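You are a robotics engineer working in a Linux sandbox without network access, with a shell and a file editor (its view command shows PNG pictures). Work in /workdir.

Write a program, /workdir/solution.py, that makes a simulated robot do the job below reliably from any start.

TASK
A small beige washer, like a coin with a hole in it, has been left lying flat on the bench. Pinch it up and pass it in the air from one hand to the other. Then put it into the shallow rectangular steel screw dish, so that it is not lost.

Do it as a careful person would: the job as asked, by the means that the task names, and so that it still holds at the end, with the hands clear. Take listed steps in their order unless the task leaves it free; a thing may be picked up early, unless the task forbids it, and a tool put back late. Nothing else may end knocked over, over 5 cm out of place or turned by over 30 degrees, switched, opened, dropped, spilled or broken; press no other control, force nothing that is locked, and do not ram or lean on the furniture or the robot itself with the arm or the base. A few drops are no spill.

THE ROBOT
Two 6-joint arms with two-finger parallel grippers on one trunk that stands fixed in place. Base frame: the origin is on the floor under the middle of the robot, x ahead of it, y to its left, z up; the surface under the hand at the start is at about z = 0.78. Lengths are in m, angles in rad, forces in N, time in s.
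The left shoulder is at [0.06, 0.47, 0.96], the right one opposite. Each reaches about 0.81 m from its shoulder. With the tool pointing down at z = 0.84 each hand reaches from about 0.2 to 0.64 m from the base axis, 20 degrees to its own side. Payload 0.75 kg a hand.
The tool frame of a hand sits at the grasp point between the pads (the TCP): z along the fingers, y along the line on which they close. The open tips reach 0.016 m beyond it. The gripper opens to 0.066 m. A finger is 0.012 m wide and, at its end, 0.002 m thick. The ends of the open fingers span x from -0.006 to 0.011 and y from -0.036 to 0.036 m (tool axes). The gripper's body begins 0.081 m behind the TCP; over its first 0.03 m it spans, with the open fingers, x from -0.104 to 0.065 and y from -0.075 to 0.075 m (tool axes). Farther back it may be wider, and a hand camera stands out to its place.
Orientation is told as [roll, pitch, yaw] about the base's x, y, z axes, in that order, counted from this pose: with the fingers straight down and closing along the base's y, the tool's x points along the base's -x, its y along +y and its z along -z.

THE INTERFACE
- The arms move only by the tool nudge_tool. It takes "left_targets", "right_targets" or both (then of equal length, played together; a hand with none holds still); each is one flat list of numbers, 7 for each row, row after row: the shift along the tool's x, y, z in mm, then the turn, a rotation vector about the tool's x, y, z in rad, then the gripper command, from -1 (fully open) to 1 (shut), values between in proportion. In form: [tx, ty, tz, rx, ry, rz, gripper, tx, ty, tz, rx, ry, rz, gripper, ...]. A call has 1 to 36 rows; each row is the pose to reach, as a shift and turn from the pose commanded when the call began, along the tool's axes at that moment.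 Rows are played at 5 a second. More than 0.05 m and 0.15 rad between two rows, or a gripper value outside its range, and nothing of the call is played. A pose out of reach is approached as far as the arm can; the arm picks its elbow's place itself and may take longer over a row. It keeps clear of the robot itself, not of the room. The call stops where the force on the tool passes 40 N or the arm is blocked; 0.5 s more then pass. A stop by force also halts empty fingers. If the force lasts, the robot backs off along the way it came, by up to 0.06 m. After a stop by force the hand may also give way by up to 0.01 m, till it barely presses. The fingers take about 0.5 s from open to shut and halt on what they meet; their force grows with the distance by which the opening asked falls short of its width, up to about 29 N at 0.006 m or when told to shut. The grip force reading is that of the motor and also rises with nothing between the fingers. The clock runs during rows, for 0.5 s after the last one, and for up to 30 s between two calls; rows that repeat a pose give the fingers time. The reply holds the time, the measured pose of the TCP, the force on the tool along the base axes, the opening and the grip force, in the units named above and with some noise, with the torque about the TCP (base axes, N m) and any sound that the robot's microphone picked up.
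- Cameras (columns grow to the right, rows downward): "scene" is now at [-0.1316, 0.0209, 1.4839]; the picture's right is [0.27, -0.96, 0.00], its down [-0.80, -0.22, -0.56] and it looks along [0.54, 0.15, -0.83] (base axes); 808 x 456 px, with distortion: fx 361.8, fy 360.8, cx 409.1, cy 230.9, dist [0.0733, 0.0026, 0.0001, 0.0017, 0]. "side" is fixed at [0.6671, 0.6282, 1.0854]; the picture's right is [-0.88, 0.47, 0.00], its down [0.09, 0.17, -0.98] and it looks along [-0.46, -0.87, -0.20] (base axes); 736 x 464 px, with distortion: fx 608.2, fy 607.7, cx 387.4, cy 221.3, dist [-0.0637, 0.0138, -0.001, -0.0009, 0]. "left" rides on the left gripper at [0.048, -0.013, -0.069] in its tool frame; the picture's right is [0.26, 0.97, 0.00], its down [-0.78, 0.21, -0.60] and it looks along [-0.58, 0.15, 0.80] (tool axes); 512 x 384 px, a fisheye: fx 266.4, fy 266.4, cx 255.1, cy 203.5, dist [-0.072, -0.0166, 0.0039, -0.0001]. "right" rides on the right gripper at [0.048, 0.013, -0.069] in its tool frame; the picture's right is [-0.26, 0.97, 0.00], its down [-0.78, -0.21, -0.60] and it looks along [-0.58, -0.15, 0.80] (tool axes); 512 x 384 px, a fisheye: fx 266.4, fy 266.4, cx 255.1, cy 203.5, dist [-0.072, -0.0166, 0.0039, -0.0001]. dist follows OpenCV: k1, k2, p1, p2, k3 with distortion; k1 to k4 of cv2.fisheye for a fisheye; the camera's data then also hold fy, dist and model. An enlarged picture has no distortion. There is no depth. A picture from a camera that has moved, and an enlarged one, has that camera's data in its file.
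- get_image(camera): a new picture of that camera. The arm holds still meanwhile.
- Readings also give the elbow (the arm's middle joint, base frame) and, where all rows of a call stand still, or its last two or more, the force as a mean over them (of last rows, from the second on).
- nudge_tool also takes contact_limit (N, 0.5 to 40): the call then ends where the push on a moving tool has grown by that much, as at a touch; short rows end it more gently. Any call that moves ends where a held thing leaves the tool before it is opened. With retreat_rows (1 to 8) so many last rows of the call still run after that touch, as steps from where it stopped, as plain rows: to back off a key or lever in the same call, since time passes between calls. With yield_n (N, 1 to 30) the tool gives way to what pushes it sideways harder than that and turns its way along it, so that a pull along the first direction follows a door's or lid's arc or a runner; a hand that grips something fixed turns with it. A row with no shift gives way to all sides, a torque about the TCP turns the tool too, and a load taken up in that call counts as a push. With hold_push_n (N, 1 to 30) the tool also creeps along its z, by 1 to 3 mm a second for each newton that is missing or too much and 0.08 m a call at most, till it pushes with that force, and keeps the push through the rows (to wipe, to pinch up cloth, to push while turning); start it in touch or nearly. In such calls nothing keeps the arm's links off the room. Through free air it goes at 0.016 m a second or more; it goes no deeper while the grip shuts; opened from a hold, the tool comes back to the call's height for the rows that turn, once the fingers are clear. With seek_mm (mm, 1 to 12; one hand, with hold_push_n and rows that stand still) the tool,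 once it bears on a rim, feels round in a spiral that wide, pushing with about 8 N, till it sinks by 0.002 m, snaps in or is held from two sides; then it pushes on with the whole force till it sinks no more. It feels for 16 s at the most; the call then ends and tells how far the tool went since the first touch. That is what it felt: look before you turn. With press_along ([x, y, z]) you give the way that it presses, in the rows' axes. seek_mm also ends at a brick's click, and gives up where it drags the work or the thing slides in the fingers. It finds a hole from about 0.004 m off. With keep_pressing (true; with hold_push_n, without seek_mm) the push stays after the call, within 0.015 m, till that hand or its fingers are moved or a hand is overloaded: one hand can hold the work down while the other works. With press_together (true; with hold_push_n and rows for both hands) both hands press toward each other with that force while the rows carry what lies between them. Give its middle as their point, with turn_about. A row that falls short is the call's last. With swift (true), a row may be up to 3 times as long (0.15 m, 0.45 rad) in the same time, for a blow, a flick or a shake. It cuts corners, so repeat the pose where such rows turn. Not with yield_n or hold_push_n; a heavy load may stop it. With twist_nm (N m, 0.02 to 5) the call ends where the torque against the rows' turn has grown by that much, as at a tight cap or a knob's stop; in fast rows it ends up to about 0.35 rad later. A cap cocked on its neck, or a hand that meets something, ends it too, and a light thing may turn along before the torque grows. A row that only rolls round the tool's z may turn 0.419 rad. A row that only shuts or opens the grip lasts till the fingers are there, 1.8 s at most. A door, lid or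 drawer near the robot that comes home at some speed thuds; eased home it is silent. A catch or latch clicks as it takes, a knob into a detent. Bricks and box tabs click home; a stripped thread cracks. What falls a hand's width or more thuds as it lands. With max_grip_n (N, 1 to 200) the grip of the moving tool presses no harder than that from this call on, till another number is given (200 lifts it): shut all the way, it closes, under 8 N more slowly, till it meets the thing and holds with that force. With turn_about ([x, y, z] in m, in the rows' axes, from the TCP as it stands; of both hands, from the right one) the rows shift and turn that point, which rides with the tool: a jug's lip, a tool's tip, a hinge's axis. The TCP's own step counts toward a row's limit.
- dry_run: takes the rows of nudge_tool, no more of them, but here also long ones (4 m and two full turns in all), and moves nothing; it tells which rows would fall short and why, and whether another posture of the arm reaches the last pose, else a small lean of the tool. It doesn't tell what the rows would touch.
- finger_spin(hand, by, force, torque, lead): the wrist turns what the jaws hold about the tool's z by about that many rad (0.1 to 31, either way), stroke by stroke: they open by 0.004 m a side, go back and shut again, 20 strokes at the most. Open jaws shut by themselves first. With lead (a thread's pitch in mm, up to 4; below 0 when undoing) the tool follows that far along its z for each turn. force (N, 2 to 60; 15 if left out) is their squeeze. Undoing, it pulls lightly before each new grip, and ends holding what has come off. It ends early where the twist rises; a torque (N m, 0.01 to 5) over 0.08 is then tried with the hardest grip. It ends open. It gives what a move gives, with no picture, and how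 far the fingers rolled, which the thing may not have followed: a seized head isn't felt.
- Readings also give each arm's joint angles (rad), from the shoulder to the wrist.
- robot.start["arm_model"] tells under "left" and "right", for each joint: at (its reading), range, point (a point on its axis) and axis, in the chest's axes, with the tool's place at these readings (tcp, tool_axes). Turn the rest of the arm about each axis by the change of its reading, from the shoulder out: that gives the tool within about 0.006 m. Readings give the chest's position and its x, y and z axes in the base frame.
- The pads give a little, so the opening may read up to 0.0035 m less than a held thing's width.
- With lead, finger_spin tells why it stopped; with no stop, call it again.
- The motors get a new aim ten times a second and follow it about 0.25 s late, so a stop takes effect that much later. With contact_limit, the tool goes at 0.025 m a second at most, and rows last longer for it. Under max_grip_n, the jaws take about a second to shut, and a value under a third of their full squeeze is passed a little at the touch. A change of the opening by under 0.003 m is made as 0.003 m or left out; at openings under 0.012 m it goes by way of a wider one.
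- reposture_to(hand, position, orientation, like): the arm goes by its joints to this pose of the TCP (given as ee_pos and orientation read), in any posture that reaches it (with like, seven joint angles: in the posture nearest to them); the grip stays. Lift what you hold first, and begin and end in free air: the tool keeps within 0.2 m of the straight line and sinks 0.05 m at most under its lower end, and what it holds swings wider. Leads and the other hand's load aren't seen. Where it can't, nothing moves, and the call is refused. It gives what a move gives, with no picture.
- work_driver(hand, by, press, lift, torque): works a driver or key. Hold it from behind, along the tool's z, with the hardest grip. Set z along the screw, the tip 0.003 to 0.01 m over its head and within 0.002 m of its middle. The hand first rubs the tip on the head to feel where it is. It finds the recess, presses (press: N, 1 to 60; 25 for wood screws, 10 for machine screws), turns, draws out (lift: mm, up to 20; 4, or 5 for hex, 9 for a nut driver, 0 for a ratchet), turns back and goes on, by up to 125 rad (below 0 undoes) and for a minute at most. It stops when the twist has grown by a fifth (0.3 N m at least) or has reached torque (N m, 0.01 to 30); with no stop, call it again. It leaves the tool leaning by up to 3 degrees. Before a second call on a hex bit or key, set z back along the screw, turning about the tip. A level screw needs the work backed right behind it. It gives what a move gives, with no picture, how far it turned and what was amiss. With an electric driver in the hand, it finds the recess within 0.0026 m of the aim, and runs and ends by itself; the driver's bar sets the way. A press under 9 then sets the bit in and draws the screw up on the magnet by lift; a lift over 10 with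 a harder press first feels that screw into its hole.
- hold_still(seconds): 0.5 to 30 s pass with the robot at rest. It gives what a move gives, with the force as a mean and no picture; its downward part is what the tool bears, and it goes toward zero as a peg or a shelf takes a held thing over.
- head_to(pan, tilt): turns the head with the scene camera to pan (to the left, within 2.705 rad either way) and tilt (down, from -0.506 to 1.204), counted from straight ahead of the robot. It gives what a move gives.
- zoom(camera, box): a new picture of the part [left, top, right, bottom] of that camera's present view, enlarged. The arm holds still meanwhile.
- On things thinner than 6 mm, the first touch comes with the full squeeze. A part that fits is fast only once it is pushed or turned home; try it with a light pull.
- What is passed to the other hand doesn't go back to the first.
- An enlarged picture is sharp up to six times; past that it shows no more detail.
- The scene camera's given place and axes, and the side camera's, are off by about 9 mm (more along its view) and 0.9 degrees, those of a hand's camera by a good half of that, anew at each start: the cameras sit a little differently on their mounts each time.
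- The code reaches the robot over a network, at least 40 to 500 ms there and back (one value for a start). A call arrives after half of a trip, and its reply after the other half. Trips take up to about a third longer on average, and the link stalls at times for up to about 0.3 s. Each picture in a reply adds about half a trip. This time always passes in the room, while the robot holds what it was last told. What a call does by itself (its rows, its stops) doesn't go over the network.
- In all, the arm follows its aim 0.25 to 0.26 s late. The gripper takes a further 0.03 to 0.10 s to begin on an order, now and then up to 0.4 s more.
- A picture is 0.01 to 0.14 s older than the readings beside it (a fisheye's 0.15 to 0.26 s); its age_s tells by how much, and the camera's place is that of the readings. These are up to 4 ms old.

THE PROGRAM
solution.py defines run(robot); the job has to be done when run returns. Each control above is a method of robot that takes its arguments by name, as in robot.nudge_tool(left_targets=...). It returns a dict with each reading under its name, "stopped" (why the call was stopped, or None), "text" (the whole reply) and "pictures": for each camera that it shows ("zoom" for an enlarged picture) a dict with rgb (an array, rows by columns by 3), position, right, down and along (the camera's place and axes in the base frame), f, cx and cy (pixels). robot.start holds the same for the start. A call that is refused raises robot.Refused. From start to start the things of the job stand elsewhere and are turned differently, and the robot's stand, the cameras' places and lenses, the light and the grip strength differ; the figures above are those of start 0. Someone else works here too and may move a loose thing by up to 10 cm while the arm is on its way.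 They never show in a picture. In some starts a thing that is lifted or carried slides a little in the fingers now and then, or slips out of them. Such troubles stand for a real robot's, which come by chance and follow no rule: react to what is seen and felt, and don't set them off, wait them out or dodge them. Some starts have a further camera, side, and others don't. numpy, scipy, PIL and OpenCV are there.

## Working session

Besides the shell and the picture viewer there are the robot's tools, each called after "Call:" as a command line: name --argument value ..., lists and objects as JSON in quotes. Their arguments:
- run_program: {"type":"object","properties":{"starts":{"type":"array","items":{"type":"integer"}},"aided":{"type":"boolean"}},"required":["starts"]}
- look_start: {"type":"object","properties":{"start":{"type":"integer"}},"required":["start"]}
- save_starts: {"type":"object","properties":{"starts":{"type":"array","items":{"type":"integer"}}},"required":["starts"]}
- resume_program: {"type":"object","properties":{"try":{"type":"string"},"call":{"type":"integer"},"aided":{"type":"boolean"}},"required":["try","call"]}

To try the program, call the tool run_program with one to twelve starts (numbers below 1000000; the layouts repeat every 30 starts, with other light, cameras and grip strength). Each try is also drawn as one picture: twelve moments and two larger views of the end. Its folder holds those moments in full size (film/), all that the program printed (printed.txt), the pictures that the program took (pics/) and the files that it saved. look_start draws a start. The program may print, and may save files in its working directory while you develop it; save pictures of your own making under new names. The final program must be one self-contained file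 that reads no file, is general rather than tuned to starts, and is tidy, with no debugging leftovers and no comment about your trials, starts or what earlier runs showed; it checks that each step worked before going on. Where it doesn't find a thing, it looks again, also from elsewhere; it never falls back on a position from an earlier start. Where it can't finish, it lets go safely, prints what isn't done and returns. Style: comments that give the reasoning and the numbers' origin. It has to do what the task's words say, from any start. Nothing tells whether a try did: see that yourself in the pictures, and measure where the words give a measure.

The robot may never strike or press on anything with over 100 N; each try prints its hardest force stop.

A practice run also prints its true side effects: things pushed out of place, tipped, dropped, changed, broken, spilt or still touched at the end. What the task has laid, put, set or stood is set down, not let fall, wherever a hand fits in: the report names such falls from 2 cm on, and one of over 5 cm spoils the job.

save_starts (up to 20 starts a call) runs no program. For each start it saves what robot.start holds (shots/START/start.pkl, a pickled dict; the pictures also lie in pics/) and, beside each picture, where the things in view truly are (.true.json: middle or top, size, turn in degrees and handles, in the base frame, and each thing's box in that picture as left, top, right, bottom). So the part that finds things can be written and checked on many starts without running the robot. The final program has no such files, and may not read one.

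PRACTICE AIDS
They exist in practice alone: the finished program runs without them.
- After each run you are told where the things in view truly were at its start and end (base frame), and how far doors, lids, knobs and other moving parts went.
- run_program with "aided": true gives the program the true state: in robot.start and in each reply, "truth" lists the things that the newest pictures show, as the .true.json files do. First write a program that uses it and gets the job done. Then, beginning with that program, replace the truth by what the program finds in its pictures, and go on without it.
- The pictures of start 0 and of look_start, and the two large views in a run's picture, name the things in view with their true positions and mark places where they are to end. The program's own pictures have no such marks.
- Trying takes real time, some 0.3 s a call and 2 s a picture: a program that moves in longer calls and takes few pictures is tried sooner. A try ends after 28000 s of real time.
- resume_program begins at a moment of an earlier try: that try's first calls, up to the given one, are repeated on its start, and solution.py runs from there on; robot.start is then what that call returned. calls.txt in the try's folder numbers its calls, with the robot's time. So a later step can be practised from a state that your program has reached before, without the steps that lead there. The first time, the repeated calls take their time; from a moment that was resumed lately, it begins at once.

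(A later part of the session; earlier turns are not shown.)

Call:
run_program --starts '[159,161,162,163,164,165,166,167,168,169,170,171]'

```text
start 159: the program ran to its end; ended at 134 s after 75 calls; force stops 0; side effects: none; picture: runs/051_start159/film.png
truly, at the start (base frame, m): washer middle [0.476, 0.105, 0.781], turned 6.0 degrees; screw dish top [0.49, 0.0, 0.783], turned -90.0 degrees; fan rotor middle [0.397, -0.26, 0.885], turned to -0.0 degrees (shut 0.0, open 360.0); battery middle [0.3, -0.062, 0.787], turned 5.0 degrees; scorched fuse middle [0.321, -0.13, 0.783], turned -60.0 degrees; fume fan switch middle [0.359, -0.215, 0.802], turned to -12.0 degrees (shut -12.0, open 12.0); battery middle [0.3, 0.012, 0.787], turned -10.0 degrees; fume fan middle [0.4, -0.26, 0.867], turned -90.0 degrees; screw dish middle [0.49, 0.0, 0.787], turned -90.0 degrees; black test lead middle [0.349, 0.189, 0.789]; bench power supply switch middle [0.564, -0.224, 0.814], turned to -12.0 degrees (shut -12.0, open 12.0); red test lead middle [0.317, 0.319, 0.793]; black meter plug middle [0.338, 0.358, 0.812], turned -84.0 degrees; red meter plug middle [0.351, 0.359, 0.812], turned -84.0 degrees; voltage dial middle [0.556, -0.278, 0.813], turned to 0.0 degrees (shut 0.0, open 270.0); fume fan plug middle [0.44, -0.403, 0.88], turned -180.0 degrees
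truly, at the end (base frame, m): washer middle [0.504, 0.003, 0.785], turned -124.0 degrees; screw dish top [0.49, 0.0, 0.783], turned -90.0 degrees; fan rotor middle [0.397, -0.26, 0.885], turned to -0.0 degrees (shut 0.0, open 360.0); black meter plug middle [0.338, 0.358, 0.812], turned -84.0 degrees; fume fan plug middle [0.44, -0.403, 0.88], turned -180.0 degrees; fume fan middle [0.4, -0.26, 0.867], turned -90.0 degrees; red meter plug middle [0.351, 0.359, 0.812], turned -84.0 degrees; red test lead middle [0.317, 0.319, 0.793]; multimeter dial middle [0.381, 0.388, 0.81], turned to 0.0 degrees (shut 0.0, open 324.0); fume fan switch middle [0.359, -0.215, 0.802], turned to -12.0 degrees (shut -12.0, open 12.0); black test lead middle [0.349, 0.189, 0.789]; red test probe middle [0.391, 0.435, 0.81], turned -91.0 degrees; multimeter middle [0.386, 0.389, 0.794], turned -84.0 degrees; fume fan cord middle [0.429, -0.37, 0.802]; scorched fuse middle [0.321, -0.13, 0.783], turned -60.0 degrees; fork terminal middle [0.46, 0.292, 0.785], turned -90.0 degrees
truly, parts that move: fan rotor turns from 0 (shut) to 360 (open) degrees: -0 at the start, -0 to -0 on the way, -0 at the end; fume fan switch turns from -12 (shut) to 12 (open) degrees: -12 at the start, -12 to -12 on the way, -12 at the end; bench power supply switch turns from -12 (shut) to 12 (open) degrees: -12 at the start, -12 to -12 on the way, -12 at the end; voltage dial turns from 0 (shut) to 270 (open) degrees: 0 at the start, 0 to 0 on the way, 0 at the end; multimeter dial turns from 0 (shut) to 324 (open) degrees: 0 at the start, 0 to 0 on the way, 0 at the end; lighter lever slides from 0 (shut) to 3 (open) mm: -0 at the start, -0 to -0 on the way, -0 at the end; soldering station switch turns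 from -12 (shut) to 12 (open) degrees: -12 at the start, -12 to -12 on the way, -12 at the end; temperature dial turns from 0 (shut) to 270 (open) degrees: 0 at the start, 0 to 0 on the way, 0 at the end
The washer was passed from hand to hand and lies in the dish.

start 161: the program ran to its end; ended at 172 s after 82 calls; force stops 0; side effects: none; picture: runs/051_start161/film.png
truly, at the start (base frame, m): washer middle [0.318, 0.064, 0.781], turned 134.0 degrees; screw dish top [0.44, 0.0, 0.783], turned -90.0 degrees; fan rotor middle [0.347, -0.26, 0.885], turned to -0.0 degrees (shut 0.0, open 360.0); fume fan middle [0.35, -0.26, 0.867], turned -90.0 degrees; fume fan switch middle [0.309, -0.215, 0.802], turned to -12.0 degrees (shut -12.0, open 12.0); scorched fuse middle [0.271, -0.13, 0.783], turned -60.0 degrees; battery middle [0.25, -0.062, 0.787], turned 5.0 degrees; battery middle [0.25, 0.012, 0.787], turned -10.0 degrees; screw dish middle [0.44, 0.0, 0.787], turned -90.0 degrees; bench power supply switch middle [0.514, -0.224, 0.814], turned to -12.0 degrees (shut -12.0, open 12.0); black test lead middle [0.299, 0.189, 0.789]; red meter plug middle [0.301, 0.359, 0.812], turned -84.0 degrees; black meter plug middle [0.288, 0.358, 0.812], turned -84.0 degrees; fork terminal middle [0.41, 0.292, 0.785], turned -90.0 degrees; red test lead middle [0.267, 0.319, 0.793]; black test probe middle [0.461, 0.26, 0.785], turned -148.0 degrees
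truly, at the end (base frame, m): washer middle [0.445, 0.005, 0.785], turned -76.0 degrees; screw dish top [0.44, 0.0, 0.783], turned -90.0 degrees; fan rotor middle [0.347, -0.26, 0.885], turned to -0.0 degrees (shut 0.0, open 360.0); fume fan plug middle [0.39, -0.403, 0.88], turned -180.0 degrees; fume fan middle [0.35, -0.26, 0.867], turned -90.0 degrees; black meter plug middle [0.288, 0.358, 0.812], turned -84.0 degrees; red meter plug middle [0.301, 0.359, 0.812], turned -84.0 degrees; red test lead middle [0.267, 0.319, 0.793]; multimeter dial middle [0.331, 0.388, 0.81], turned to 0.0 degrees (shut 0.0, open 324.0); fume fan switch middle [0.309, -0.215, 0.802], turned to -12.0 degrees (shut -12.0, open 12.0); red test probe middle [0.341, 0.435, 0.81], turned -91.0 degrees; multimeter middle [0.336, 0.389, 0.794], turned -84.0 degrees; black test lead middle [0.299, 0.189, 0.789]; fume fan cord middle [0.379, -0.37, 0.802]; fork terminal middle [0.41, 0.292, 0.785], turned -90.0 degrees; scorched fuse middle [0.271, -0.13, 0.783], turned -60.0 degrees
truly, parts that move: fan rotor turns from 0 (shut) to 360 (open) degrees: -0 at the start, -0 to -0 on the way, -0 at the end; fume fan switch turns from -12 (shut) to 12 (open) degrees: -12 at the start, -12 to -12 on the way, -12 at the end; bench power supply switch turns from -12 (shut) to 12 (open) degrees: -12 at the start, -12 to -12 on the way, -12 at the end; voltage dial turns from 0 (shut) to 270 (open) degrees: 0 at the start, 0 to 0 on the way, 0 at the end; multimeter dial turns from 0 (shut) to 324 (open) degrees: 0 at the start, 0 to 0 on the way, 0 at the end; soldering station switch turns from -12 (shut) to 12 (open) degrees: -12 at the start, -12 to -12 on the way, -12 at the end
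The washer was passed from hand to hand and lies in the dish.

start 162: the program ran to its end; ended at 133 s after 73 calls; force stops 0; side effects: none; picture: runs/051_start162/film.png
truly, at the start (base frame, m): washer middle [0.31, -0.192, 0.781], turned 170.0 degrees; screw dish top [0.44, -0.05, 0.783], turned -90.0 degrees; fan rotor middle [0.347, -0.31, 0.885], turned to -0.0 degrees (shut 0.0, open 360.0); screw dish middle [0.44, -0.05, 0.787], turned -90.0 degrees; battery middle [0.25, -0.038, 0.787], turned -10.0 degrees; fume fan plug middle [0.39, -0.453, 0.88], turned -180.0 degrees; black test lead middle [0.299, 0.139, 0.789]; fume fan middle [0.35, -0.31, 0.867], turned -90.0 degrees; battery middle [0.25, -0.112, 0.787], turned 5.0 degrees; scorched fuse middle [0.271, -0.18, 0.783], turned -60.0 degrees; fume fan switch middle [0.309, -0.265, 0.802], turned to -12.0 degrees (shut -12.0, open 12.0); pliers middle [0.557, 0.085, 0.788], turned -98.0 degrees; black test probe middle [0.461, 0.21, 0.785], turned -148.0 degrees; fume fan cord middle [0.379, -0.42, 0.802]; fork terminal middle [0.41, 0.242, 0.785], turned -90.0 degrees; soldering iron cord middle [0.573, -0.131, 0.785]
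truly, at the end (base frame, m): washer middle [0.443, -0.055, 0.785], turned -53.0 degrees; screw dish top [0.44, -0.05, 0.783], turned -90.0 degrees; fan rotor middle [0.347, -0.31, 0.885], turned to -0.0 degrees (shut 0.0, open 360.0); fume fan middle [0.35, -0.31, 0.867], turned -90.0 degrees; black meter plug middle [0.288, 0.308, 0.812], turned -84.0 degrees; red meter plug middle [0.301, 0.309, 0.812], turned -84.0 degrees; fume fan plug middle [0.39, -0.453, 0.88], turned -180.0 degrees; fume fan switch middle [0.309, -0.265, 0.802], turned to -12.0 degrees (shut -12.0, open 12.0); multimeter dial middle [0.331, 0.338, 0.81], turned to 0.0 degrees (shut 0.0, open 324.0); red test lead middle [0.267, 0.269, 0.793]; red test probe middle [0.341, 0.385, 0.81], turned -91.0 degrees; multimeter middle [0.336, 0.339, 0.794], turned -84.0 degrees; scorched fuse middle [0.271, -0.18, 0.783], turned -60.0 degrees; fume fan cord middle [0.379, -0.42, 0.802]; black test lead middle [0.299, 0.139, 0.789]; fork terminal middle [0.41, 0.242, 0.785], turned -90.0 degrees
truly, parts that move: fan rotor turns from 0 (shut) to 360 (open) degrees: -0 at the start, -0 to -0 on the way, -0 at the end; fume fan switch turns from -12 (shut) to 12 (open) degrees: -12 at the start, -12 to -12 on the way, -12 at the end; multimeter dial turns from 0 (shut) to 324 (open) degrees: 0 at the start, 0 to 0 on the way, 0 at the end; voltage dial turns from 0 (shut) to 270 (open) degrees: 0 at the start, 0 to 0 on the way, 0 at the end; bench power supply switch turns from -12 (shut) to 12 (open) degrees: -12 at the start, -12 to -12 on the way, -12 at the end; soldering station switch turns from -12 (shut) to 12 (open) degrees: -12 at the start, -12 to -12 on the way, -12 at the end
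The washer was passed from hand to hand and lies in the dish.

start 163: the program ran to its end; ended at 175 s after 81 calls; force stops 0; side effects: none; picture: runs/051_start163/film.png
truly, at the start (base frame, m): washer middle [0.347, -0.089, 0.781], turned -65.0 degrees; screw dish top [0.44, 0.05, 0.783], turned -90.0 degrees; fan rotor middle [0.347, -0.21, 0.885], turned to -0.0 degrees (shut 0.0, open 360.0); fume fan middle [0.35, -0.21, 0.867], turned -90.0 degrees; fume fan switch middle [0.309, -0.165, 0.802], turned to -12.0 degrees (shut -12.0, open 12.0); fume fan plug middle [0.39, -0.353, 0.88], turned -180.0 degrees; scorched fuse middle [0.271, -0.08, 0.783], turned -60.0 degrees; bench power supply switch middle [0.514, -0.174, 0.814], turned to -12.0 degrees (shut -12.0, open 12.0); fume fan cord middle [0.379, -0.32, 0.802]; battery middle [0.25, -0.012, 0.787], turned 5.0 degrees; voltage dial middle [0.506, -0.228, 0.813], turned to 0.0 degrees (shut 0.0, open 270.0); battery middle [0.25, 0.062, 0.787], turned -10.0 degrees; black test lead middle [0.299, 0.239, 0.789]; bench power supply middle [0.572, -0.21, 0.835], turned -90.0 degrees; screw dish middle [0.44, 0.05, 0.787], turned -90.0 degrees; soldering iron cord middle [0.573, -0.031, 0.785]
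truly, at the end (base frame, m): washer middle [0.438, 0.061, 0.785], turned -59.0 degrees; screw dish top [0.439, 0.051, 0.783], turned -90.0 degrees; fan rotor middle [0.347, -0.21, 0.885], turned to -0.0 degrees (shut 0.0, open 360.0); fume fan plug middle [0.39, -0.353, 0.88], turned -180.0 degrees; fume fan middle [0.35, -0.21, 0.867], turned -90.0 degrees; black meter plug middle [0.288, 0.408, 0.812], turned -84.0 degrees; red meter plug middle [0.301, 0.409, 0.812], turned -84.0 degrees; red test lead middle [0.267, 0.369, 0.793]; fume fan cord middle [0.379, -0.32, 0.802]; black test lead middle [0.299, 0.239, 0.789]; multimeter dial middle [0.331, 0.438, 0.81], turned to 0.0 degrees (shut 0.0, open 324.0); fume fan switch middle [0.309, -0.165, 0.802], turned to -12.0 degrees (shut -12.0, open 12.0); multimeter middle [0.336, 0.439, 0.794], turned -84.0 degrees; red test probe middle [0.341, 0.485, 0.81], turned -91.0 degrees; fork terminal middle [0.41, 0.342, 0.785], turned -90.0 degrees; black test probe middle [0.461, 0.31, 0.785], turned -148.0 degrees
truly, parts that move: fan rotor turns from 0 (shut) to 360 (open) degrees: -0 at the start, -0 to -0 on the way, -0 at the end; fume fan switch turns from -12 (shut) to 12 (open) degrees: -12 at the start, -12 to -12 on the way, -12 at the end; bench power supply switch turns from -12 (shut) to 12 (open) degrees: -12 at the start, -12 to -12 on the way, -12 at the end; voltage dial turns from 0 (shut) to 270 (open) degrees: 0 at the start, 0 to 0 on the way, 0 at the end; multimeter dial turns from 0 (shut) to 324 (open) degrees: 0 at the start, 0 to 0 on the way, 0 at the end; temperature dial turns from 0 (shut) to 270 (open) degrees: 0 at the start, 0 to 0 on the way, 0 at the end; soldering station switch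 turns from -12 (shut) to 12 (open) degrees: -12 at the start, -12 to -12 on the way, -12 at the end
The washer was passed from hand to hand and lies in the dish.

start 164: the program ran to its end; ended at 139 s after 74 calls; force stops 0; side effects: none; picture: runs/051_start164/film.png
truly, at the start (base frame, m): washer middle [0.315, 0.032, 0.781], turned -45.0 degrees; screw dish top [0.44, 0.05, 0.783], turned -90.0 degrees; fan rotor middle [0.347, -0.21, 0.885], turned to -0.0 degrees (shut 0.0, open 360.0); fume fan middle [0.35, -0.21, 0.867], turned -90.0 degrees; fume fan switch middle [0.309, -0.165, 0.802], turned to -12.0 degrees (shut -12.0, open 12.0); scorched fuse middle [0.271, -0.08, 0.783], turned -60.0 degrees; battery middle [0.25, -0.012, 0.787], turned 5.0 degrees; screw dish middle [0.44, 0.05, 0.787], turned -90.0 degrees; battery middle [0.25, 0.062, 0.787], turned -10.0 degrees; bench power supply switch middle [0.514, -0.174, 0.814], turned to -12.0 degrees (shut -12.0, open 12.0); black test lead middle [0.299, 0.239, 0.789]; voltage dial middle [0.506, -0.228, 0.813], turned to 0.0 degrees (shut 0.0, open 270.0); fume fan plug middle [0.39, -0.353, 0.88], turned 180.0 degrees; soldering iron cord middle [0.573, -0.031, 0.785]; bench power supply middle [0.572, -0.21, 0.835], turned -90.0 degrees; fume fan cord middle [0.379, -0.32, 0.802]
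truly, at the end (base frame, m): washer middle [0.453, 0.052, 0.785], turned -15.0 degrees; screw dish top [0.441, 0.051, 0.783], turned -90.0 degrees; fan rotor middle [0.347, -0.21, 0.885], turned to -0.0 degrees (shut 0.0, open 360.0); fume fan plug middle [0.39, -0.353, 0.88], turned 180.0 degrees; fume fan middle [0.35, -0.21, 0.867], turned -90.0 degrees; black meter plug middle [0.288, 0.408, 0.812], turned -84.0 degrees; red meter plug middle [0.301, 0.409, 0.812], turned -84.0 degrees; red test lead middle [0.267, 0.369, 0.793]; black test lead middle [0.299, 0.239, 0.789]; fume fan cord middle [0.379, -0.32, 0.802]; multimeter dial middle [0.331, 0.438, 0.81], turned to 0.0 degrees (shut 0.0, open 324.0); fume fan switch middle [0.309, -0.165, 0.802], turned to -12.0 degrees (shut -12.0, open 12.0); multimeter middle [0.336, 0.439, 0.794], turned -84.0 degrees; red test probe middle [0.341, 0.485, 0.81], turned -91.0 degrees; fork terminal middle [0.41, 0.342, 0.785], turned -90.0 degrees; black test probe middle [0.461, 0.31, 0.785], turned -148.0 degrees
truly, parts that move: fan rotor turns from 0 (shut) to 360 (open) degrees: -0 at the start, -0 to -0 on the way, -0 at the end; fume fan switch turns from -12 (shut) to 12 (open) degrees: -12 at the start, -12 to -12 on the way, -12 at the end; bench power supply switch turns from -12 (shut) to 12 (open) degrees: -12 at the start, -12 to -12 on the way, -12 at the end; voltage dial turns from 0 (shut) to 270 (open) degrees: 0 at the start, 0 to 0 on the way, 0 at the end; multimeter dial turns from 0 (shut) to 324 (open) degrees: 0 at the start, 0 to 0 on the way, 0 at the end; soldering station switch turns from -12 (shut) to 12 (open) degrees: -12 at the start, -12 to -12 on the way, -12 at the end
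The washer was passed from hand to hand and lies in the dish.

start 165: the program ran to its end; ended at 160 s after 84 calls; force stops 0; side effects: none; picture: runs/051_start165/film.png
truly, at the start (base frame, m): washer middle [0.318, -0.05, 0.781], turned 161.0 degrees; screw dish top [0.44, -0.05, 0.783], turned -90.0 degrees; fan rotor middle [0.347, -0.31, 0.885], turned to -0.0 degrees (shut 0.0, open 360.0); fume fan middle [0.35, -0.31, 0.867], turned -90.0 degrees; black test lead middle [0.299, 0.139, 0.789]; fume fan plug middle [0.39, -0.453, 0.88], turned -180.0 degrees; bench power supply switch middle [0.514, -0.274, 0.814], turned to -12.0 degrees (shut -12.0, open 12.0); fume fan switch middle [0.309, -0.265, 0.802], turned to -12.0 degrees (shut -12.0, open 12.0); voltage dial middle [0.506, -0.328, 0.813], turned to 0.0 degrees (shut 0.0, open 270.0); bench power supply middle [0.572, -0.31, 0.835], turned -90.0 degrees; black test probe middle [0.461, 0.21, 0.785], turned -148.0 degrees; battery middle [0.25, -0.038, 0.787], turned -10.0 degrees; fork terminal middle [0.41, 0.242, 0.785], turned -90.0 degrees; red test lead middle [0.267, 0.269, 0.793]; fume fan cord middle [0.379, -0.42, 0.802]; red meter plug middle [0.301, 0.309, 0.812], turned -84.0 degrees
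truly, at the end (base frame, m): washer middle [0.448, -0.054, 0.785], turned 113.0 degrees; screw dish top [0.441, -0.05, 0.783], turned -90.0 degrees; fan rotor middle [0.347, -0.31, 0.885], turned to -0.0 degrees (shut 0.0, open 360.0); fume fan middle [0.35, -0.31, 0.867], turned -90.0 degrees; black meter plug middle [0.288, 0.308, 0.812], turned -84.0 degrees; red meter plug middle [0.301, 0.309, 0.812], turned -84.0 degrees; fume fan plug middle [0.39, -0.453, 0.88], turned -180.0 degrees; fume fan switch middle [0.309, -0.265, 0.802], turned to -12.0 degrees (shut -12.0, open 12.0); multimeter dial middle [0.331, 0.338, 0.81], turned to 0.0 degrees (shut 0.0, open 324.0); red test lead middle [0.267, 0.269, 0.793]; red test probe middle [0.341, 0.385, 0.81], turned -91.0 degrees; multimeter middle [0.336, 0.339, 0.794], turned -84.0 degrees; scorched fuse middle [0.271, -0.18, 0.783], turned -60.0 degrees; fume fan cord middle [0.379, -0.42, 0.802]; black test lead middle [0.299, 0.139, 0.789]; fork terminal middle [0.41, 0.242, 0.785], turned -90.0 degrees
truly, parts that move: fan rotor turns from 0 (shut) to 360 (open) degrees: -0 at the start, -0 to -0 on the way, -0 at the end; bench power supply switch turns from -12 (shut) to 12 (open) degrees: -12 at the start, -12 to -12 on the way, -12 at the end; fume fan switch turns from -12 (shut) to 12 (open) degrees: -12 at the start, -12 to -12 on the way, -12 at the end; voltage dial turns from 0 (shut) to 270 (open) degrees: 0 at the start, 0 to 0 on the way, 0 at the end; multimeter dial turns from 0 (shut) to 324 (open) degrees: 0 at the start, 0 to 0 on the way, 0 at the end; soldering station switch turns from -12 (shut) to 12 (open) degrees: -12 at the start, -12 to -12 on the way, -12 at the end
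The washer was passed from hand to hand and lies in the dish.

start 166: the program ran to its end; ended at 130 s after 74 calls; force stops 0; side effects: none; picture: runs/051_start166/film.png
truly, at the start (base frame, m): washer middle [0.341, 0.112, 0.781], turned 100.0 degrees; screw dish top [0.49, 0.05, 0.783], turned -90.0 degrees; fan rotor middle [0.397, -0.21, 0.885], turned to -0.0 degrees (shut 0.0, open 360.0); scorched fuse middle [0.321, -0.08, 0.783], turned -60.0 degrees; battery middle [0.3, -0.012, 0.787], turned 5.0 degrees; fume fan switch middle [0.359, -0.165, 0.802], turned to -12.0 degrees (shut -12.0, open 12.0); fume fan middle [0.4, -0.21, 0.867], turned -90.0 degrees; battery middle [0.3, 0.062, 0.787], turned -10.0 degrees; screw dish middle [0.49, 0.05, 0.787], turned -90.0 degrees; bench power supply switch middle [0.564, -0.174, 0.814], turned to -12.0 degrees (shut -12.0, open 12.0); black test lead middle [0.349, 0.239, 0.789]; fume fan plug middle [0.44, -0.353, 0.88], turned -180.0 degrees; voltage dial middle [0.556, -0.228, 0.813], turned to 0.0 degrees (shut 0.0, open 270.0); black meter plug middle [0.338, 0.408, 0.812], turned -84.0 degrees; red meter plug middle [0.351, 0.409, 0.812], turned -84.0 degrees; red test lead middle [0.317, 0.369, 0.793]
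truly, at the end (base frame, m): washer middle [0.49, 0.042, 0.785], turned 30.0 degrees; screw dish top [0.488, 0.048, 0.783], turned -90.0 degrees; fan rotor middle [0.397, -0.21, 0.885], turned to -0.0 degrees (shut 0.0, open 360.0); fume fan plug middle [0.44, -0.353, 0.88], turned -180.0 degrees; black meter plug middle [0.338, 0.408, 0.812], turned -84.0 degrees; fume fan middle [0.4, -0.21, 0.867], turned -90.0 degrees; red meter plug middle [0.351, 0.409, 0.812], turned -84.0 degrees; red test lead middle [0.317, 0.369, 0.793]; black test lead middle [0.349, 0.239, 0.789]; multimeter dial middle [0.381, 0.438, 0.81], turned to 0.0 degrees (shut 0.0, open 324.0); fume fan switch middle [0.359, -0.165, 0.802], turned to -12.0 degrees (shut -12.0, open 12.0); fume fan cord middle [0.429, -0.32, 0.802]; multimeter middle [0.386, 0.439, 0.794], turned -84.0 degrees; red test probe middle [0.391, 0.485, 0.81], turned -91.0 degrees; fork terminal middle [0.46, 0.342, 0.785], turned -90.0 degrees; scorched fuse middle [0.321, -0.08, 0.783], turned -60.0 degrees
truly, parts that move: fan rotor turns from 0 (shut) to 360 (open) degrees: -0 at the start, -0 to -0 on the way, -0 at the end; fume fan switch turns from -12 (shut) to 12 (open) degrees: -12 at the start, -12 to -12 on the way, -12 at the end; bench power supply switch turns from -12 (shut) to 12 (open) degrees: -12 at the start, -12 to -12 on the way, -12 at the end; voltage dial turns from 0 (shut) to 270 (open) degrees: 0 at the start, 0 to 0 on the way, 0 at the end; multimeter dial turns from 0 (shut) to 324 (open) degrees: 0 at the start, 0 to 0 on the way, 0 at the end; soldering station switch turns from -12 (shut) to 12 (open) degrees: -12 at the start, -12 to -12 on the way, -12 at the end
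The washer was passed from hand to hand and lies in the dish.

start 167: the program ran to its end; ended at 191 s after 96 calls; force stops 0; side effects: none; picture: runs/051_start167/film.png
truly, at the start (base frame, m): washer middle [0.372, -0.128, 0.781], turned 76.0 degrees; screw dish top [0.49, 0.0, 0.783], turned -90.0 degrees; fan rotor middle [0.397, -0.26, 0.885], turned to -0.0 degrees (shut 0.0, open 360.0); fume fan middle [0.4, -0.26, 0.867], turned -90.0 degrees; fume fan plug middle [0.44, -0.403, 0.88], turned 180.0 degrees; black test lead middle [0.349, 0.189, 0.789]; battery middle [0.3, 0.012, 0.787], turned -10.0 degrees; fume fan switch middle [0.359, -0.215, 0.802], turned to -12.0 degrees (shut -12.0, open 12.0); fume fan cord middle [0.429, -0.37, 0.802]; battery middle [0.3, -0.062, 0.787], turned 5.0 degrees; screw dish middle [0.49, 0.0, 0.787], turned -90.0 degrees; voltage dial middle [0.556, -0.278, 0.813], turned to 0.0 degrees (shut 0.0, open 270.0); bench power supply switch middle [0.564, -0.224, 0.814], turned to -12.0 degrees (shut -12.0, open 12.0); scorched fuse middle [0.321, -0.13, 0.783], turned -60.0 degrees; red test lead middle [0.317, 0.319, 0.793]; black test probe middle [0.511, 0.26, 0.785], turned -148.0 degrees
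truly, at the end (base frame, m): washer middle [0.501, 0.011, 0.785], turned -165.0 degrees; screw dish top [0.49, 0.0, 0.783], turned -90.0 degrees; fan rotor middle [0.397, -0.26, 0.885], turned to -0.0 degrees (shut 0.0, open 360.0); fume fan plug middle [0.44, -0.403, 0.88], turned 180.0 degrees; black meter plug middle [0.338, 0.358, 0.812], turned -84.0 degrees; fume fan middle [0.4, -0.26, 0.867], turned -90.0 degrees; red meter plug middle [0.351, 0.359, 0.812], turned -84.0 degrees; red test lead middle [0.317, 0.319, 0.793]; multimeter dial middle [0.381, 0.388, 0.81], turned to 0.0 degrees (shut 0.0, open 324.0); fume fan switch middle [0.359, -0.215, 0.802], turned to -12.0 degrees (shut -12.0, open 12.0); red test probe middle [0.391, 0.435, 0.81], turned -91.0 degrees; multimeter middle [0.386, 0.389, 0.794], turned -84.0 degrees; black test lead middle [0.349, 0.189, 0.789]; fume fan cord middle [0.429, -0.37, 0.802]; scorched fuse middle [0.321, -0.13, 0.783], turned -60.0 degrees; fork terminal middle [0.46, 0.292, 0.785], turned -90.0 degrees
truly, parts that move: fan rotor turns from 0 (shut) to 360 (open) degrees: -0 at the start, -0 to -0 on the way, -0 at the end; fume fan switch turns from -12 (shut) to 12 (open) degrees: -12 at the start, -12 to -12 on the way, -12 at the end; voltage dial turns from 0 (shut) to 270 (open) degrees: 0 at the start, 0 to 0 on the way, 0 at the end; bench power supply switch turns from -12 (shut) to 12 (open) degrees: -12 at the start, -12 to -12 on the way, -12 at the end; multimeter dial turns from 0 (shut) to 324 (open) degrees: 0 at the start, 0 to 0 on the way, 0 at the end; soldering station switch turns from -12 (shut) to 12 (open) degrees: -12 at the start, -12 to -12 on the way, -12 at the end
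Setback: the right arm didn't finish its move (stopped in row 6 (right hand): the held thing left the tool; the commanded pose is now the measured one).
The washer was passed from hand to hand and lies in the dish.

start 168: the program ran to its end; ended at 164 s after 74 calls; force stops 0; side effects: none; picture: runs/051_start168/film.png
truly, at the start (base frame, m): washer middle [0.46, 0.079, 0.781], turned 90.0 degrees; screw dish top [0.49, -0.05, 0.783], turned -90.0 degrees; fan rotor middle [0.397, -0.31, 0.885], turned to -0.0 degrees (shut 0.0, open 360.0); scorched fuse middle [0.321, -0.18, 0.783], turned -60.0 degrees; fume fan middle [0.4, -0.31, 0.867], turned -90.0 degrees; fume fan switch middle [0.359, -0.265, 0.802], turned to -12.0 degrees (shut -12.0, open 12.0); battery middle [0.3, -0.112, 0.787], turned 5.0 degrees; battery middle [0.3, -0.038, 0.787], turned -10.0 degrees; screw dish middle [0.49, -0.05, 0.787], turned -90.0 degrees; black test lead middle [0.349, 0.139, 0.789]; bench power supply switch middle [0.564, -0.274, 0.814], turned to -12.0 degrees (shut -12.0, open 12.0); red test lead middle [0.317, 0.269, 0.793]; black meter plug middle [0.338, 0.308, 0.812], turned -84.0 degrees; red meter plug middle [0.351, 0.309, 0.812], turned -84.0 degrees; voltage dial middle [0.556, -0.328, 0.813], turned to 0.0 degrees (shut 0.0, open 270.0); soldering iron cord middle [0.623, -0.131, 0.785]
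truly, at the end (base frame, m): washer middle [0.492, -0.043, 0.785], turned -167.0 degrees; screw dish top [0.49, -0.049, 0.783], turned -90.0 degrees; fan rotor middle [0.397, -0.31, 0.885], turned to -0.0 degrees (shut 0.0, open 360.0); black meter plug middle [0.338, 0.308, 0.812], turned -84.0 degrees; fume fan middle [0.4, -0.31, 0.867], turned -90.0 degrees; red meter plug middle [0.351, 0.309, 0.812], turned -84.0 degrees; fume fan switch middle [0.359, -0.265, 0.802], turned to -12.0 degrees (shut -12.0, open 12.0); red test lead middle [0.317, 0.269, 0.793]; fume fan plug middle [0.44, -0.453, 0.88], turned 180.0 degrees; multimeter dial middle [0.381, 0.338, 0.81], turned to 0.0 degrees (shut 0.0, open 324.0); red test probe middle [0.391, 0.385, 0.81], turned -91.0 degrees; multimeter middle [0.386, 0.339, 0.794], turned -84.0 degrees; scorched fuse middle [0.321, -0.18, 0.783], turned -60.0 degrees; battery middle [0.3, -0.112, 0.787], turned 5.0 degrees; black test lead middle [0.349, 0.139, 0.789]; fume fan cord middle [0.429, -0.42, 0.802]
truly, parts that move: fan rotor turns from 0 (shut) to 360 (open) degrees: -0 at the start, -0 to -0 on the way, -0 at the end; fume fan switch turns from -12 (shut) to 12 (open) degrees: -12 at the start, -12 to -12 on the way, -12 at the end; bench power supply switch turns from -12 (shut) to 12 (open) degrees: -12 at the start, -12 to -12 on the way, -12 at the end; voltage dial turns from 0 (shut) to 270 (open) degrees: 0 at the start, 0 to 0 on the way, 0 at the end; multimeter dial turns from 0 (shut) to 324 (open) degrees: 0 at the start, 0 to 0 on the way, 0 at the end; lighter lever slides from 0 (shut) to 3 (open) mm: -0 at the start, -0 to -0 on the way, -0 at the end; soldering station switch turns from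 -12 (shut) to 12 (open) degrees: -12 at the start, -12 to -12 on the way, -12 at the end
The washer was passed from hand to hand and lies in the dish.

start 169: the program ran to its end; ended at 161 s after 85 calls; force stops 0; side effects: none; picture: runs/051_start169/film.png
truly, at the start (base frame, m): washer middle [0.363, -0.135, 0.781], turned -179.0 degrees; screw dish top [0.49, 0.0, 0.783], turned -90.0 degrees; fan rotor middle [0.397, -0.26, 0.885], turned to -0.0 degrees (shut 0.0, open 360.0); battery middle [0.3, 0.012, 0.787], turned -10.0 degrees; black test lead middle [0.349, 0.189, 0.789]; fume fan middle [0.4, -0.26, 0.867], turned -90.0 degrees; battery middle [0.3, -0.062, 0.787], turned 5.0 degrees; fume fan plug middle [0.44, -0.403, 0.88], turned 180.0 degrees; screw dish middle [0.49, 0.0, 0.787], turned -90.0 degrees; fume fan switch middle [0.359, -0.215, 0.802], turned to -12.0 degrees (shut -12.0, open 12.0); scorched fuse middle [0.321, -0.13, 0.783], turned -60.0 degrees; fume fan cord middle [0.429, -0.37, 0.802]; black test probe middle [0.511, 0.26, 0.785], turned -148.0 degrees; red test lead middle [0.317, 0.319, 0.793]; fork terminal middle [0.46, 0.292, 0.785], turned -90.0 degrees; pliers middle [0.607, 0.135, 0.788], turned -98.0 degrees
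truly, at the end (base frame, m): washer middle [0.492, -0.004, 0.785], turned -90.0 degrees; screw dish top [0.49, 0.0, 0.783], turned -90.0 degrees; fan rotor middle [0.397, -0.26, 0.885], turned to -0.0 degrees (shut 0.0, open 360.0); black meter plug middle [0.338, 0.358, 0.812], turned -84.0 degrees; fume fan plug middle [0.44, -0.403, 0.88], turned 180.0 degrees; fume fan middle [0.4, -0.26, 0.867], turned -90.0 degrees; red meter plug middle [0.351, 0.359, 0.812], turned -84.0 degrees; red test lead middle [0.317, 0.319, 0.793]; multimeter dial middle [0.381, 0.388, 0.81], turned to 0.0 degrees (shut 0.0, open 324.0); fume fan switch middle [0.359, -0.215, 0.802], turned to -12.0 degrees (shut -12.0, open 12.0); red test probe middle [0.391, 0.435, 0.81], turned -91.0 degrees; black test lead middle [0.349, 0.189, 0.789]; multimeter middle [0.386, 0.389, 0.794], turned -84.0 degrees; fume fan cord middle [0.429, -0.37, 0.802]; scorched fuse middle [0.321, -0.13, 0.783], turned -60.0 degrees; fork terminal middle [0.46, 0.292, 0.785], turned -90.0 degrees
truly, parts that move: fan rotor turns from 0 (shut) to 360 (open) degrees: -0 at the start, -0 to -0 on the way, -0 at the end; fume fan switch turns from -12 (shut) to 12 (open) degrees: -12 at the start, -12 to -12 on the way, -12 at the end; multimeter dial turns from 0 (shut) to 324 (open) degrees: 0 at the start, 0 to 0 on the way, 0 at the end; voltage dial turns from 0 (shut) to 270 (open) degrees: 0 at the start, 0 to 0 on the way, 0 at the end; bench power supply switch turns from -12 (shut) to 12 (open) degrees: -12 at the start, -12 to -12 on the way, -12 at the end; soldering station switch turns from -12 (shut) to 12 (open) degrees: -12 at the start, -12 to -12 on the way, -12 at the end
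The washer was passed from hand to hand and lies in the dish.

start 170: the program ran to its end; ended at 147 s after 75 calls; force stops 0; side effects: none; picture: runs/051_start170/film.png
truly, at the start (base frame, m): washer middle [0.412, 0.038, 0.781], turned -53.0 degrees; screw dish top [0.49, 0.0, 0.783], turned -90.0 degrees; fan rotor middle [0.397, -0.26, 0.885], turned to -0.0 degrees (shut 0.0, open 360.0); fume fan middle [0.4, -0.26, 0.867], turned -90.0 degrees; fume fan switch middle [0.359, -0.215, 0.802], turned to -12.0 degrees (shut -12.0, open 12.0); black test lead middle [0.349, 0.189, 0.789]; scorched fuse middle [0.321, -0.13, 0.783], turned -60.0 degrees; battery middle [0.3, -0.062, 0.787], turned 5.0 degrees; black test probe middle [0.511, 0.26, 0.785], turned -148.0 degrees; fork terminal middle [0.46, 0.292, 0.785], turned -90.0 degrees; red test lead middle [0.317, 0.319, 0.793]; bench power supply switch middle [0.564, -0.224, 0.814], turned to -12.0 degrees (shut -12.0, open 12.0); red meter plug middle [0.351, 0.359, 0.812], turned -84.0 degrees; black meter plug middle [0.338, 0.358, 0.812], turned -84.0 degrees; fume fan plug middle [0.44, -0.403, 0.88], turned 180.0 degrees; voltage dial middle [0.556, -0.278, 0.813], turned to 0.0 degrees (shut 0.0, open 270.0)
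truly, at the end (base frame, m): washer middle [0.5, 0.005, 0.785], turned -111.0 degrees; screw dish top [0.49, 0.0, 0.783], turned -90.0 degrees; fan rotor middle [0.397, -0.26, 0.885], turned to -0.0 degrees (shut 0.0, open 360.0); black meter plug middle [0.338, 0.358, 0.812], turned -84.0 degrees; red meter plug middle [0.351, 0.359, 0.812], turned -84.0 degrees; fume fan middle [0.4, -0.26, 0.867], turned -90.0 degrees; fume fan plug middle [0.44, -0.403, 0.88], turned 180.0 degrees; red test lead middle [0.317, 0.319, 0.793]; multimeter dial middle [0.381, 0.388, 0.81], turned to 0.0 degrees (shut 0.0, open 324.0); fume fan switch middle [0.359, -0.215, 0.802], turned to -12.0 degrees (shut -12.0, open 12.0); red test probe middle [0.391, 0.435, 0.81], turned -91.0 degrees; multimeter middle [0.386, 0.389, 0.794], turned -84.0 degrees; black test lead middle [0.349, 0.189, 0.789]; fume fan cord middle [0.429, -0.37, 0.802]; scorched fuse middle [0.321, -0.13, 0.783], turned -60.0 degrees; fork terminal middle [0.46, 0.292, 0.785], turned -90.0 degrees
truly, parts that move: fan rotor turns from 0 (shut) to 360 (open) degrees: -0 at the start, -0 to -0 on the way, -0 at the end; fume fan switch turns from -12 (shut) to 12 (open) degrees: -12 at the start, -12 to -12 on the way, -12 at the end; bench power supply switch turns from -12 (shut) to 12 (open) degrees: -12 at the start, -12 to -12 on the way, -12 at the end; voltage dial turns from 0 (shut) to 270 (open) degrees: 0 at the start, 0 to 0 on the way, 0 at the end; multimeter dial turns from 0 (shut) to 324 (open) degrees: 0 at the start, 0 to 0 on the way, 0 at the end; soldering station switch turns from -12 (shut) to 12 (open) degrees: -12 at the start, -12 to -12 on the way, -12 at the end
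The washer was passed from hand to hand and lies in the dish.

start 171: the program ran to its end; ended at 283 s after 132 calls; force stops 0; side effects: none; picture: runs/051_start171/film.png
truly, at the start (base frame, m): washer middle [0.382, 0.078, 0.781], turned 97.0 degrees; screw dish top [0.49, 0.0, 0.783], turned -90.0 degrees; fan rotor middle [0.397, -0.26, 0.885], turned to -0.0 degrees (shut 0.0, open 360.0); red meter plug middle [0.351, 0.359, 0.812], turned -84.0 degrees; black meter plug middle [0.338, 0.358, 0.812], turned -84.0 degrees; multimeter dial middle [0.381, 0.388, 0.81], turned to 0.0 degrees (shut 0.0, open 324.0); fork terminal middle [0.46, 0.292, 0.785], turned -90.0 degrees; battery middle [0.3, -0.062, 0.787], turned 5.0 degrees; scorched fuse middle [0.321, -0.13, 0.783], turned -60.0 degrees; black test probe middle [0.511, 0.26, 0.785], turned -148.0 degrees; multimeter middle [0.386, 0.389, 0.794], turned -84.0 degrees; red test lead middle [0.317, 0.319, 0.793]; fume fan middle [0.4, -0.26, 0.867], turned -90.0 degrees; fume fan switch middle [0.359, -0.215, 0.802], turned to -12.0 degrees (shut -12.0, open 12.0); red test probe middle [0.391, 0.435, 0.81], turned -91.0 degrees; black test lead middle [0.349, 0.189, 0.789]
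truly, at the end (base frame, m): washer middle [0.491, 0.008, 0.785], turned -42.0 degrees; screw dish top [0.49, 0.0, 0.783], turned -90.0 degrees; fan rotor middle [0.397, -0.26, 0.885], turned to -0.0 degrees (shut 0.0, open 360.0); fume fan middle [0.4, -0.26, 0.867], turned -90.0 degrees; fume fan plug middle [0.44, -0.403, 0.88], turned 180.0 degrees; black meter plug middle [0.338, 0.358, 0.812], turned -84.0 degrees; red meter plug middle [0.351, 0.359, 0.812], turned -84.0 degrees; red test lead middle [0.317, 0.319, 0.793]; fume fan switch middle [0.359, -0.215, 0.802], turned to -12.0 degrees (shut -12.0, open 12.0); multimeter dial middle [0.381, 0.388, 0.81], turned to 0.0 degrees (shut 0.0, open 324.0); red test probe middle [0.391, 0.435, 0.81], turned -91.0 degrees; black test lead middle [0.349, 0.189, 0.789]; multimeter middle [0.386, 0.389, 0.794], turned -84.0 degrees; fume fan cord middle [0.429, -0.37, 0.802]; scorched fuse middle [0.321, -0.13, 0.783], turned -60.0 degrees; fork terminal middle [0.46, 0.292, 0.785], turned -90.0 degrees
truly, parts that move: fan rotor turns from 0 (shut) to 360 (open) degrees: -0 at the start, -0 to -0 on the way, -0 at the end; multimeter dial turns from 0 (shut) to 324 (open) degrees: 0 at the start, 0 to 0 on the way, 0 at the end; fume fan switch turns from -12 (shut) to 12 (open) degrees: -12 at the start, -12 to -12 on the way, -12 at the end; bench power supply switch turns from -12 (shut) to 12 (open) degrees: -12 at the start, -12 to -12 on the way, -12 at the end; voltage dial turns from 0 (shut) to 270 (open) degrees: 0 at the start, 0 to 0 on the way, 0 at the end; soldering station switch turns from -12 (shut) to 12 (open) degrees: -12 at the start, -12 to -12 on the way, -12 at the end
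Setback: the left arm didn't finish its move (stopped in row 15 (left hand): the held thing left the tool; the commanded pose is now the measured one).
Setback: the right arm didn't finish its move (stopped in row 10 (right hand): the held thing left the tool; the commanded pose is now the measured one).
Setback: the washer is no longer where it was.
The washer was passed from hand to hand and lies in the dish.
```

```bash
cd /workdir && md5sum solution.py final_v10.py && python3 -m py_compile solution.py && wc -l solution.py && grep -nE "open\(|pickle|truth|imwrite|np\.save|dbg" solution.py | head
```

```text
496ca8135f1549ca69d8612004e96786  solution.py
496ca8135f1549ca69d8612004e96786  final_v10.py
1547 solution.py
```

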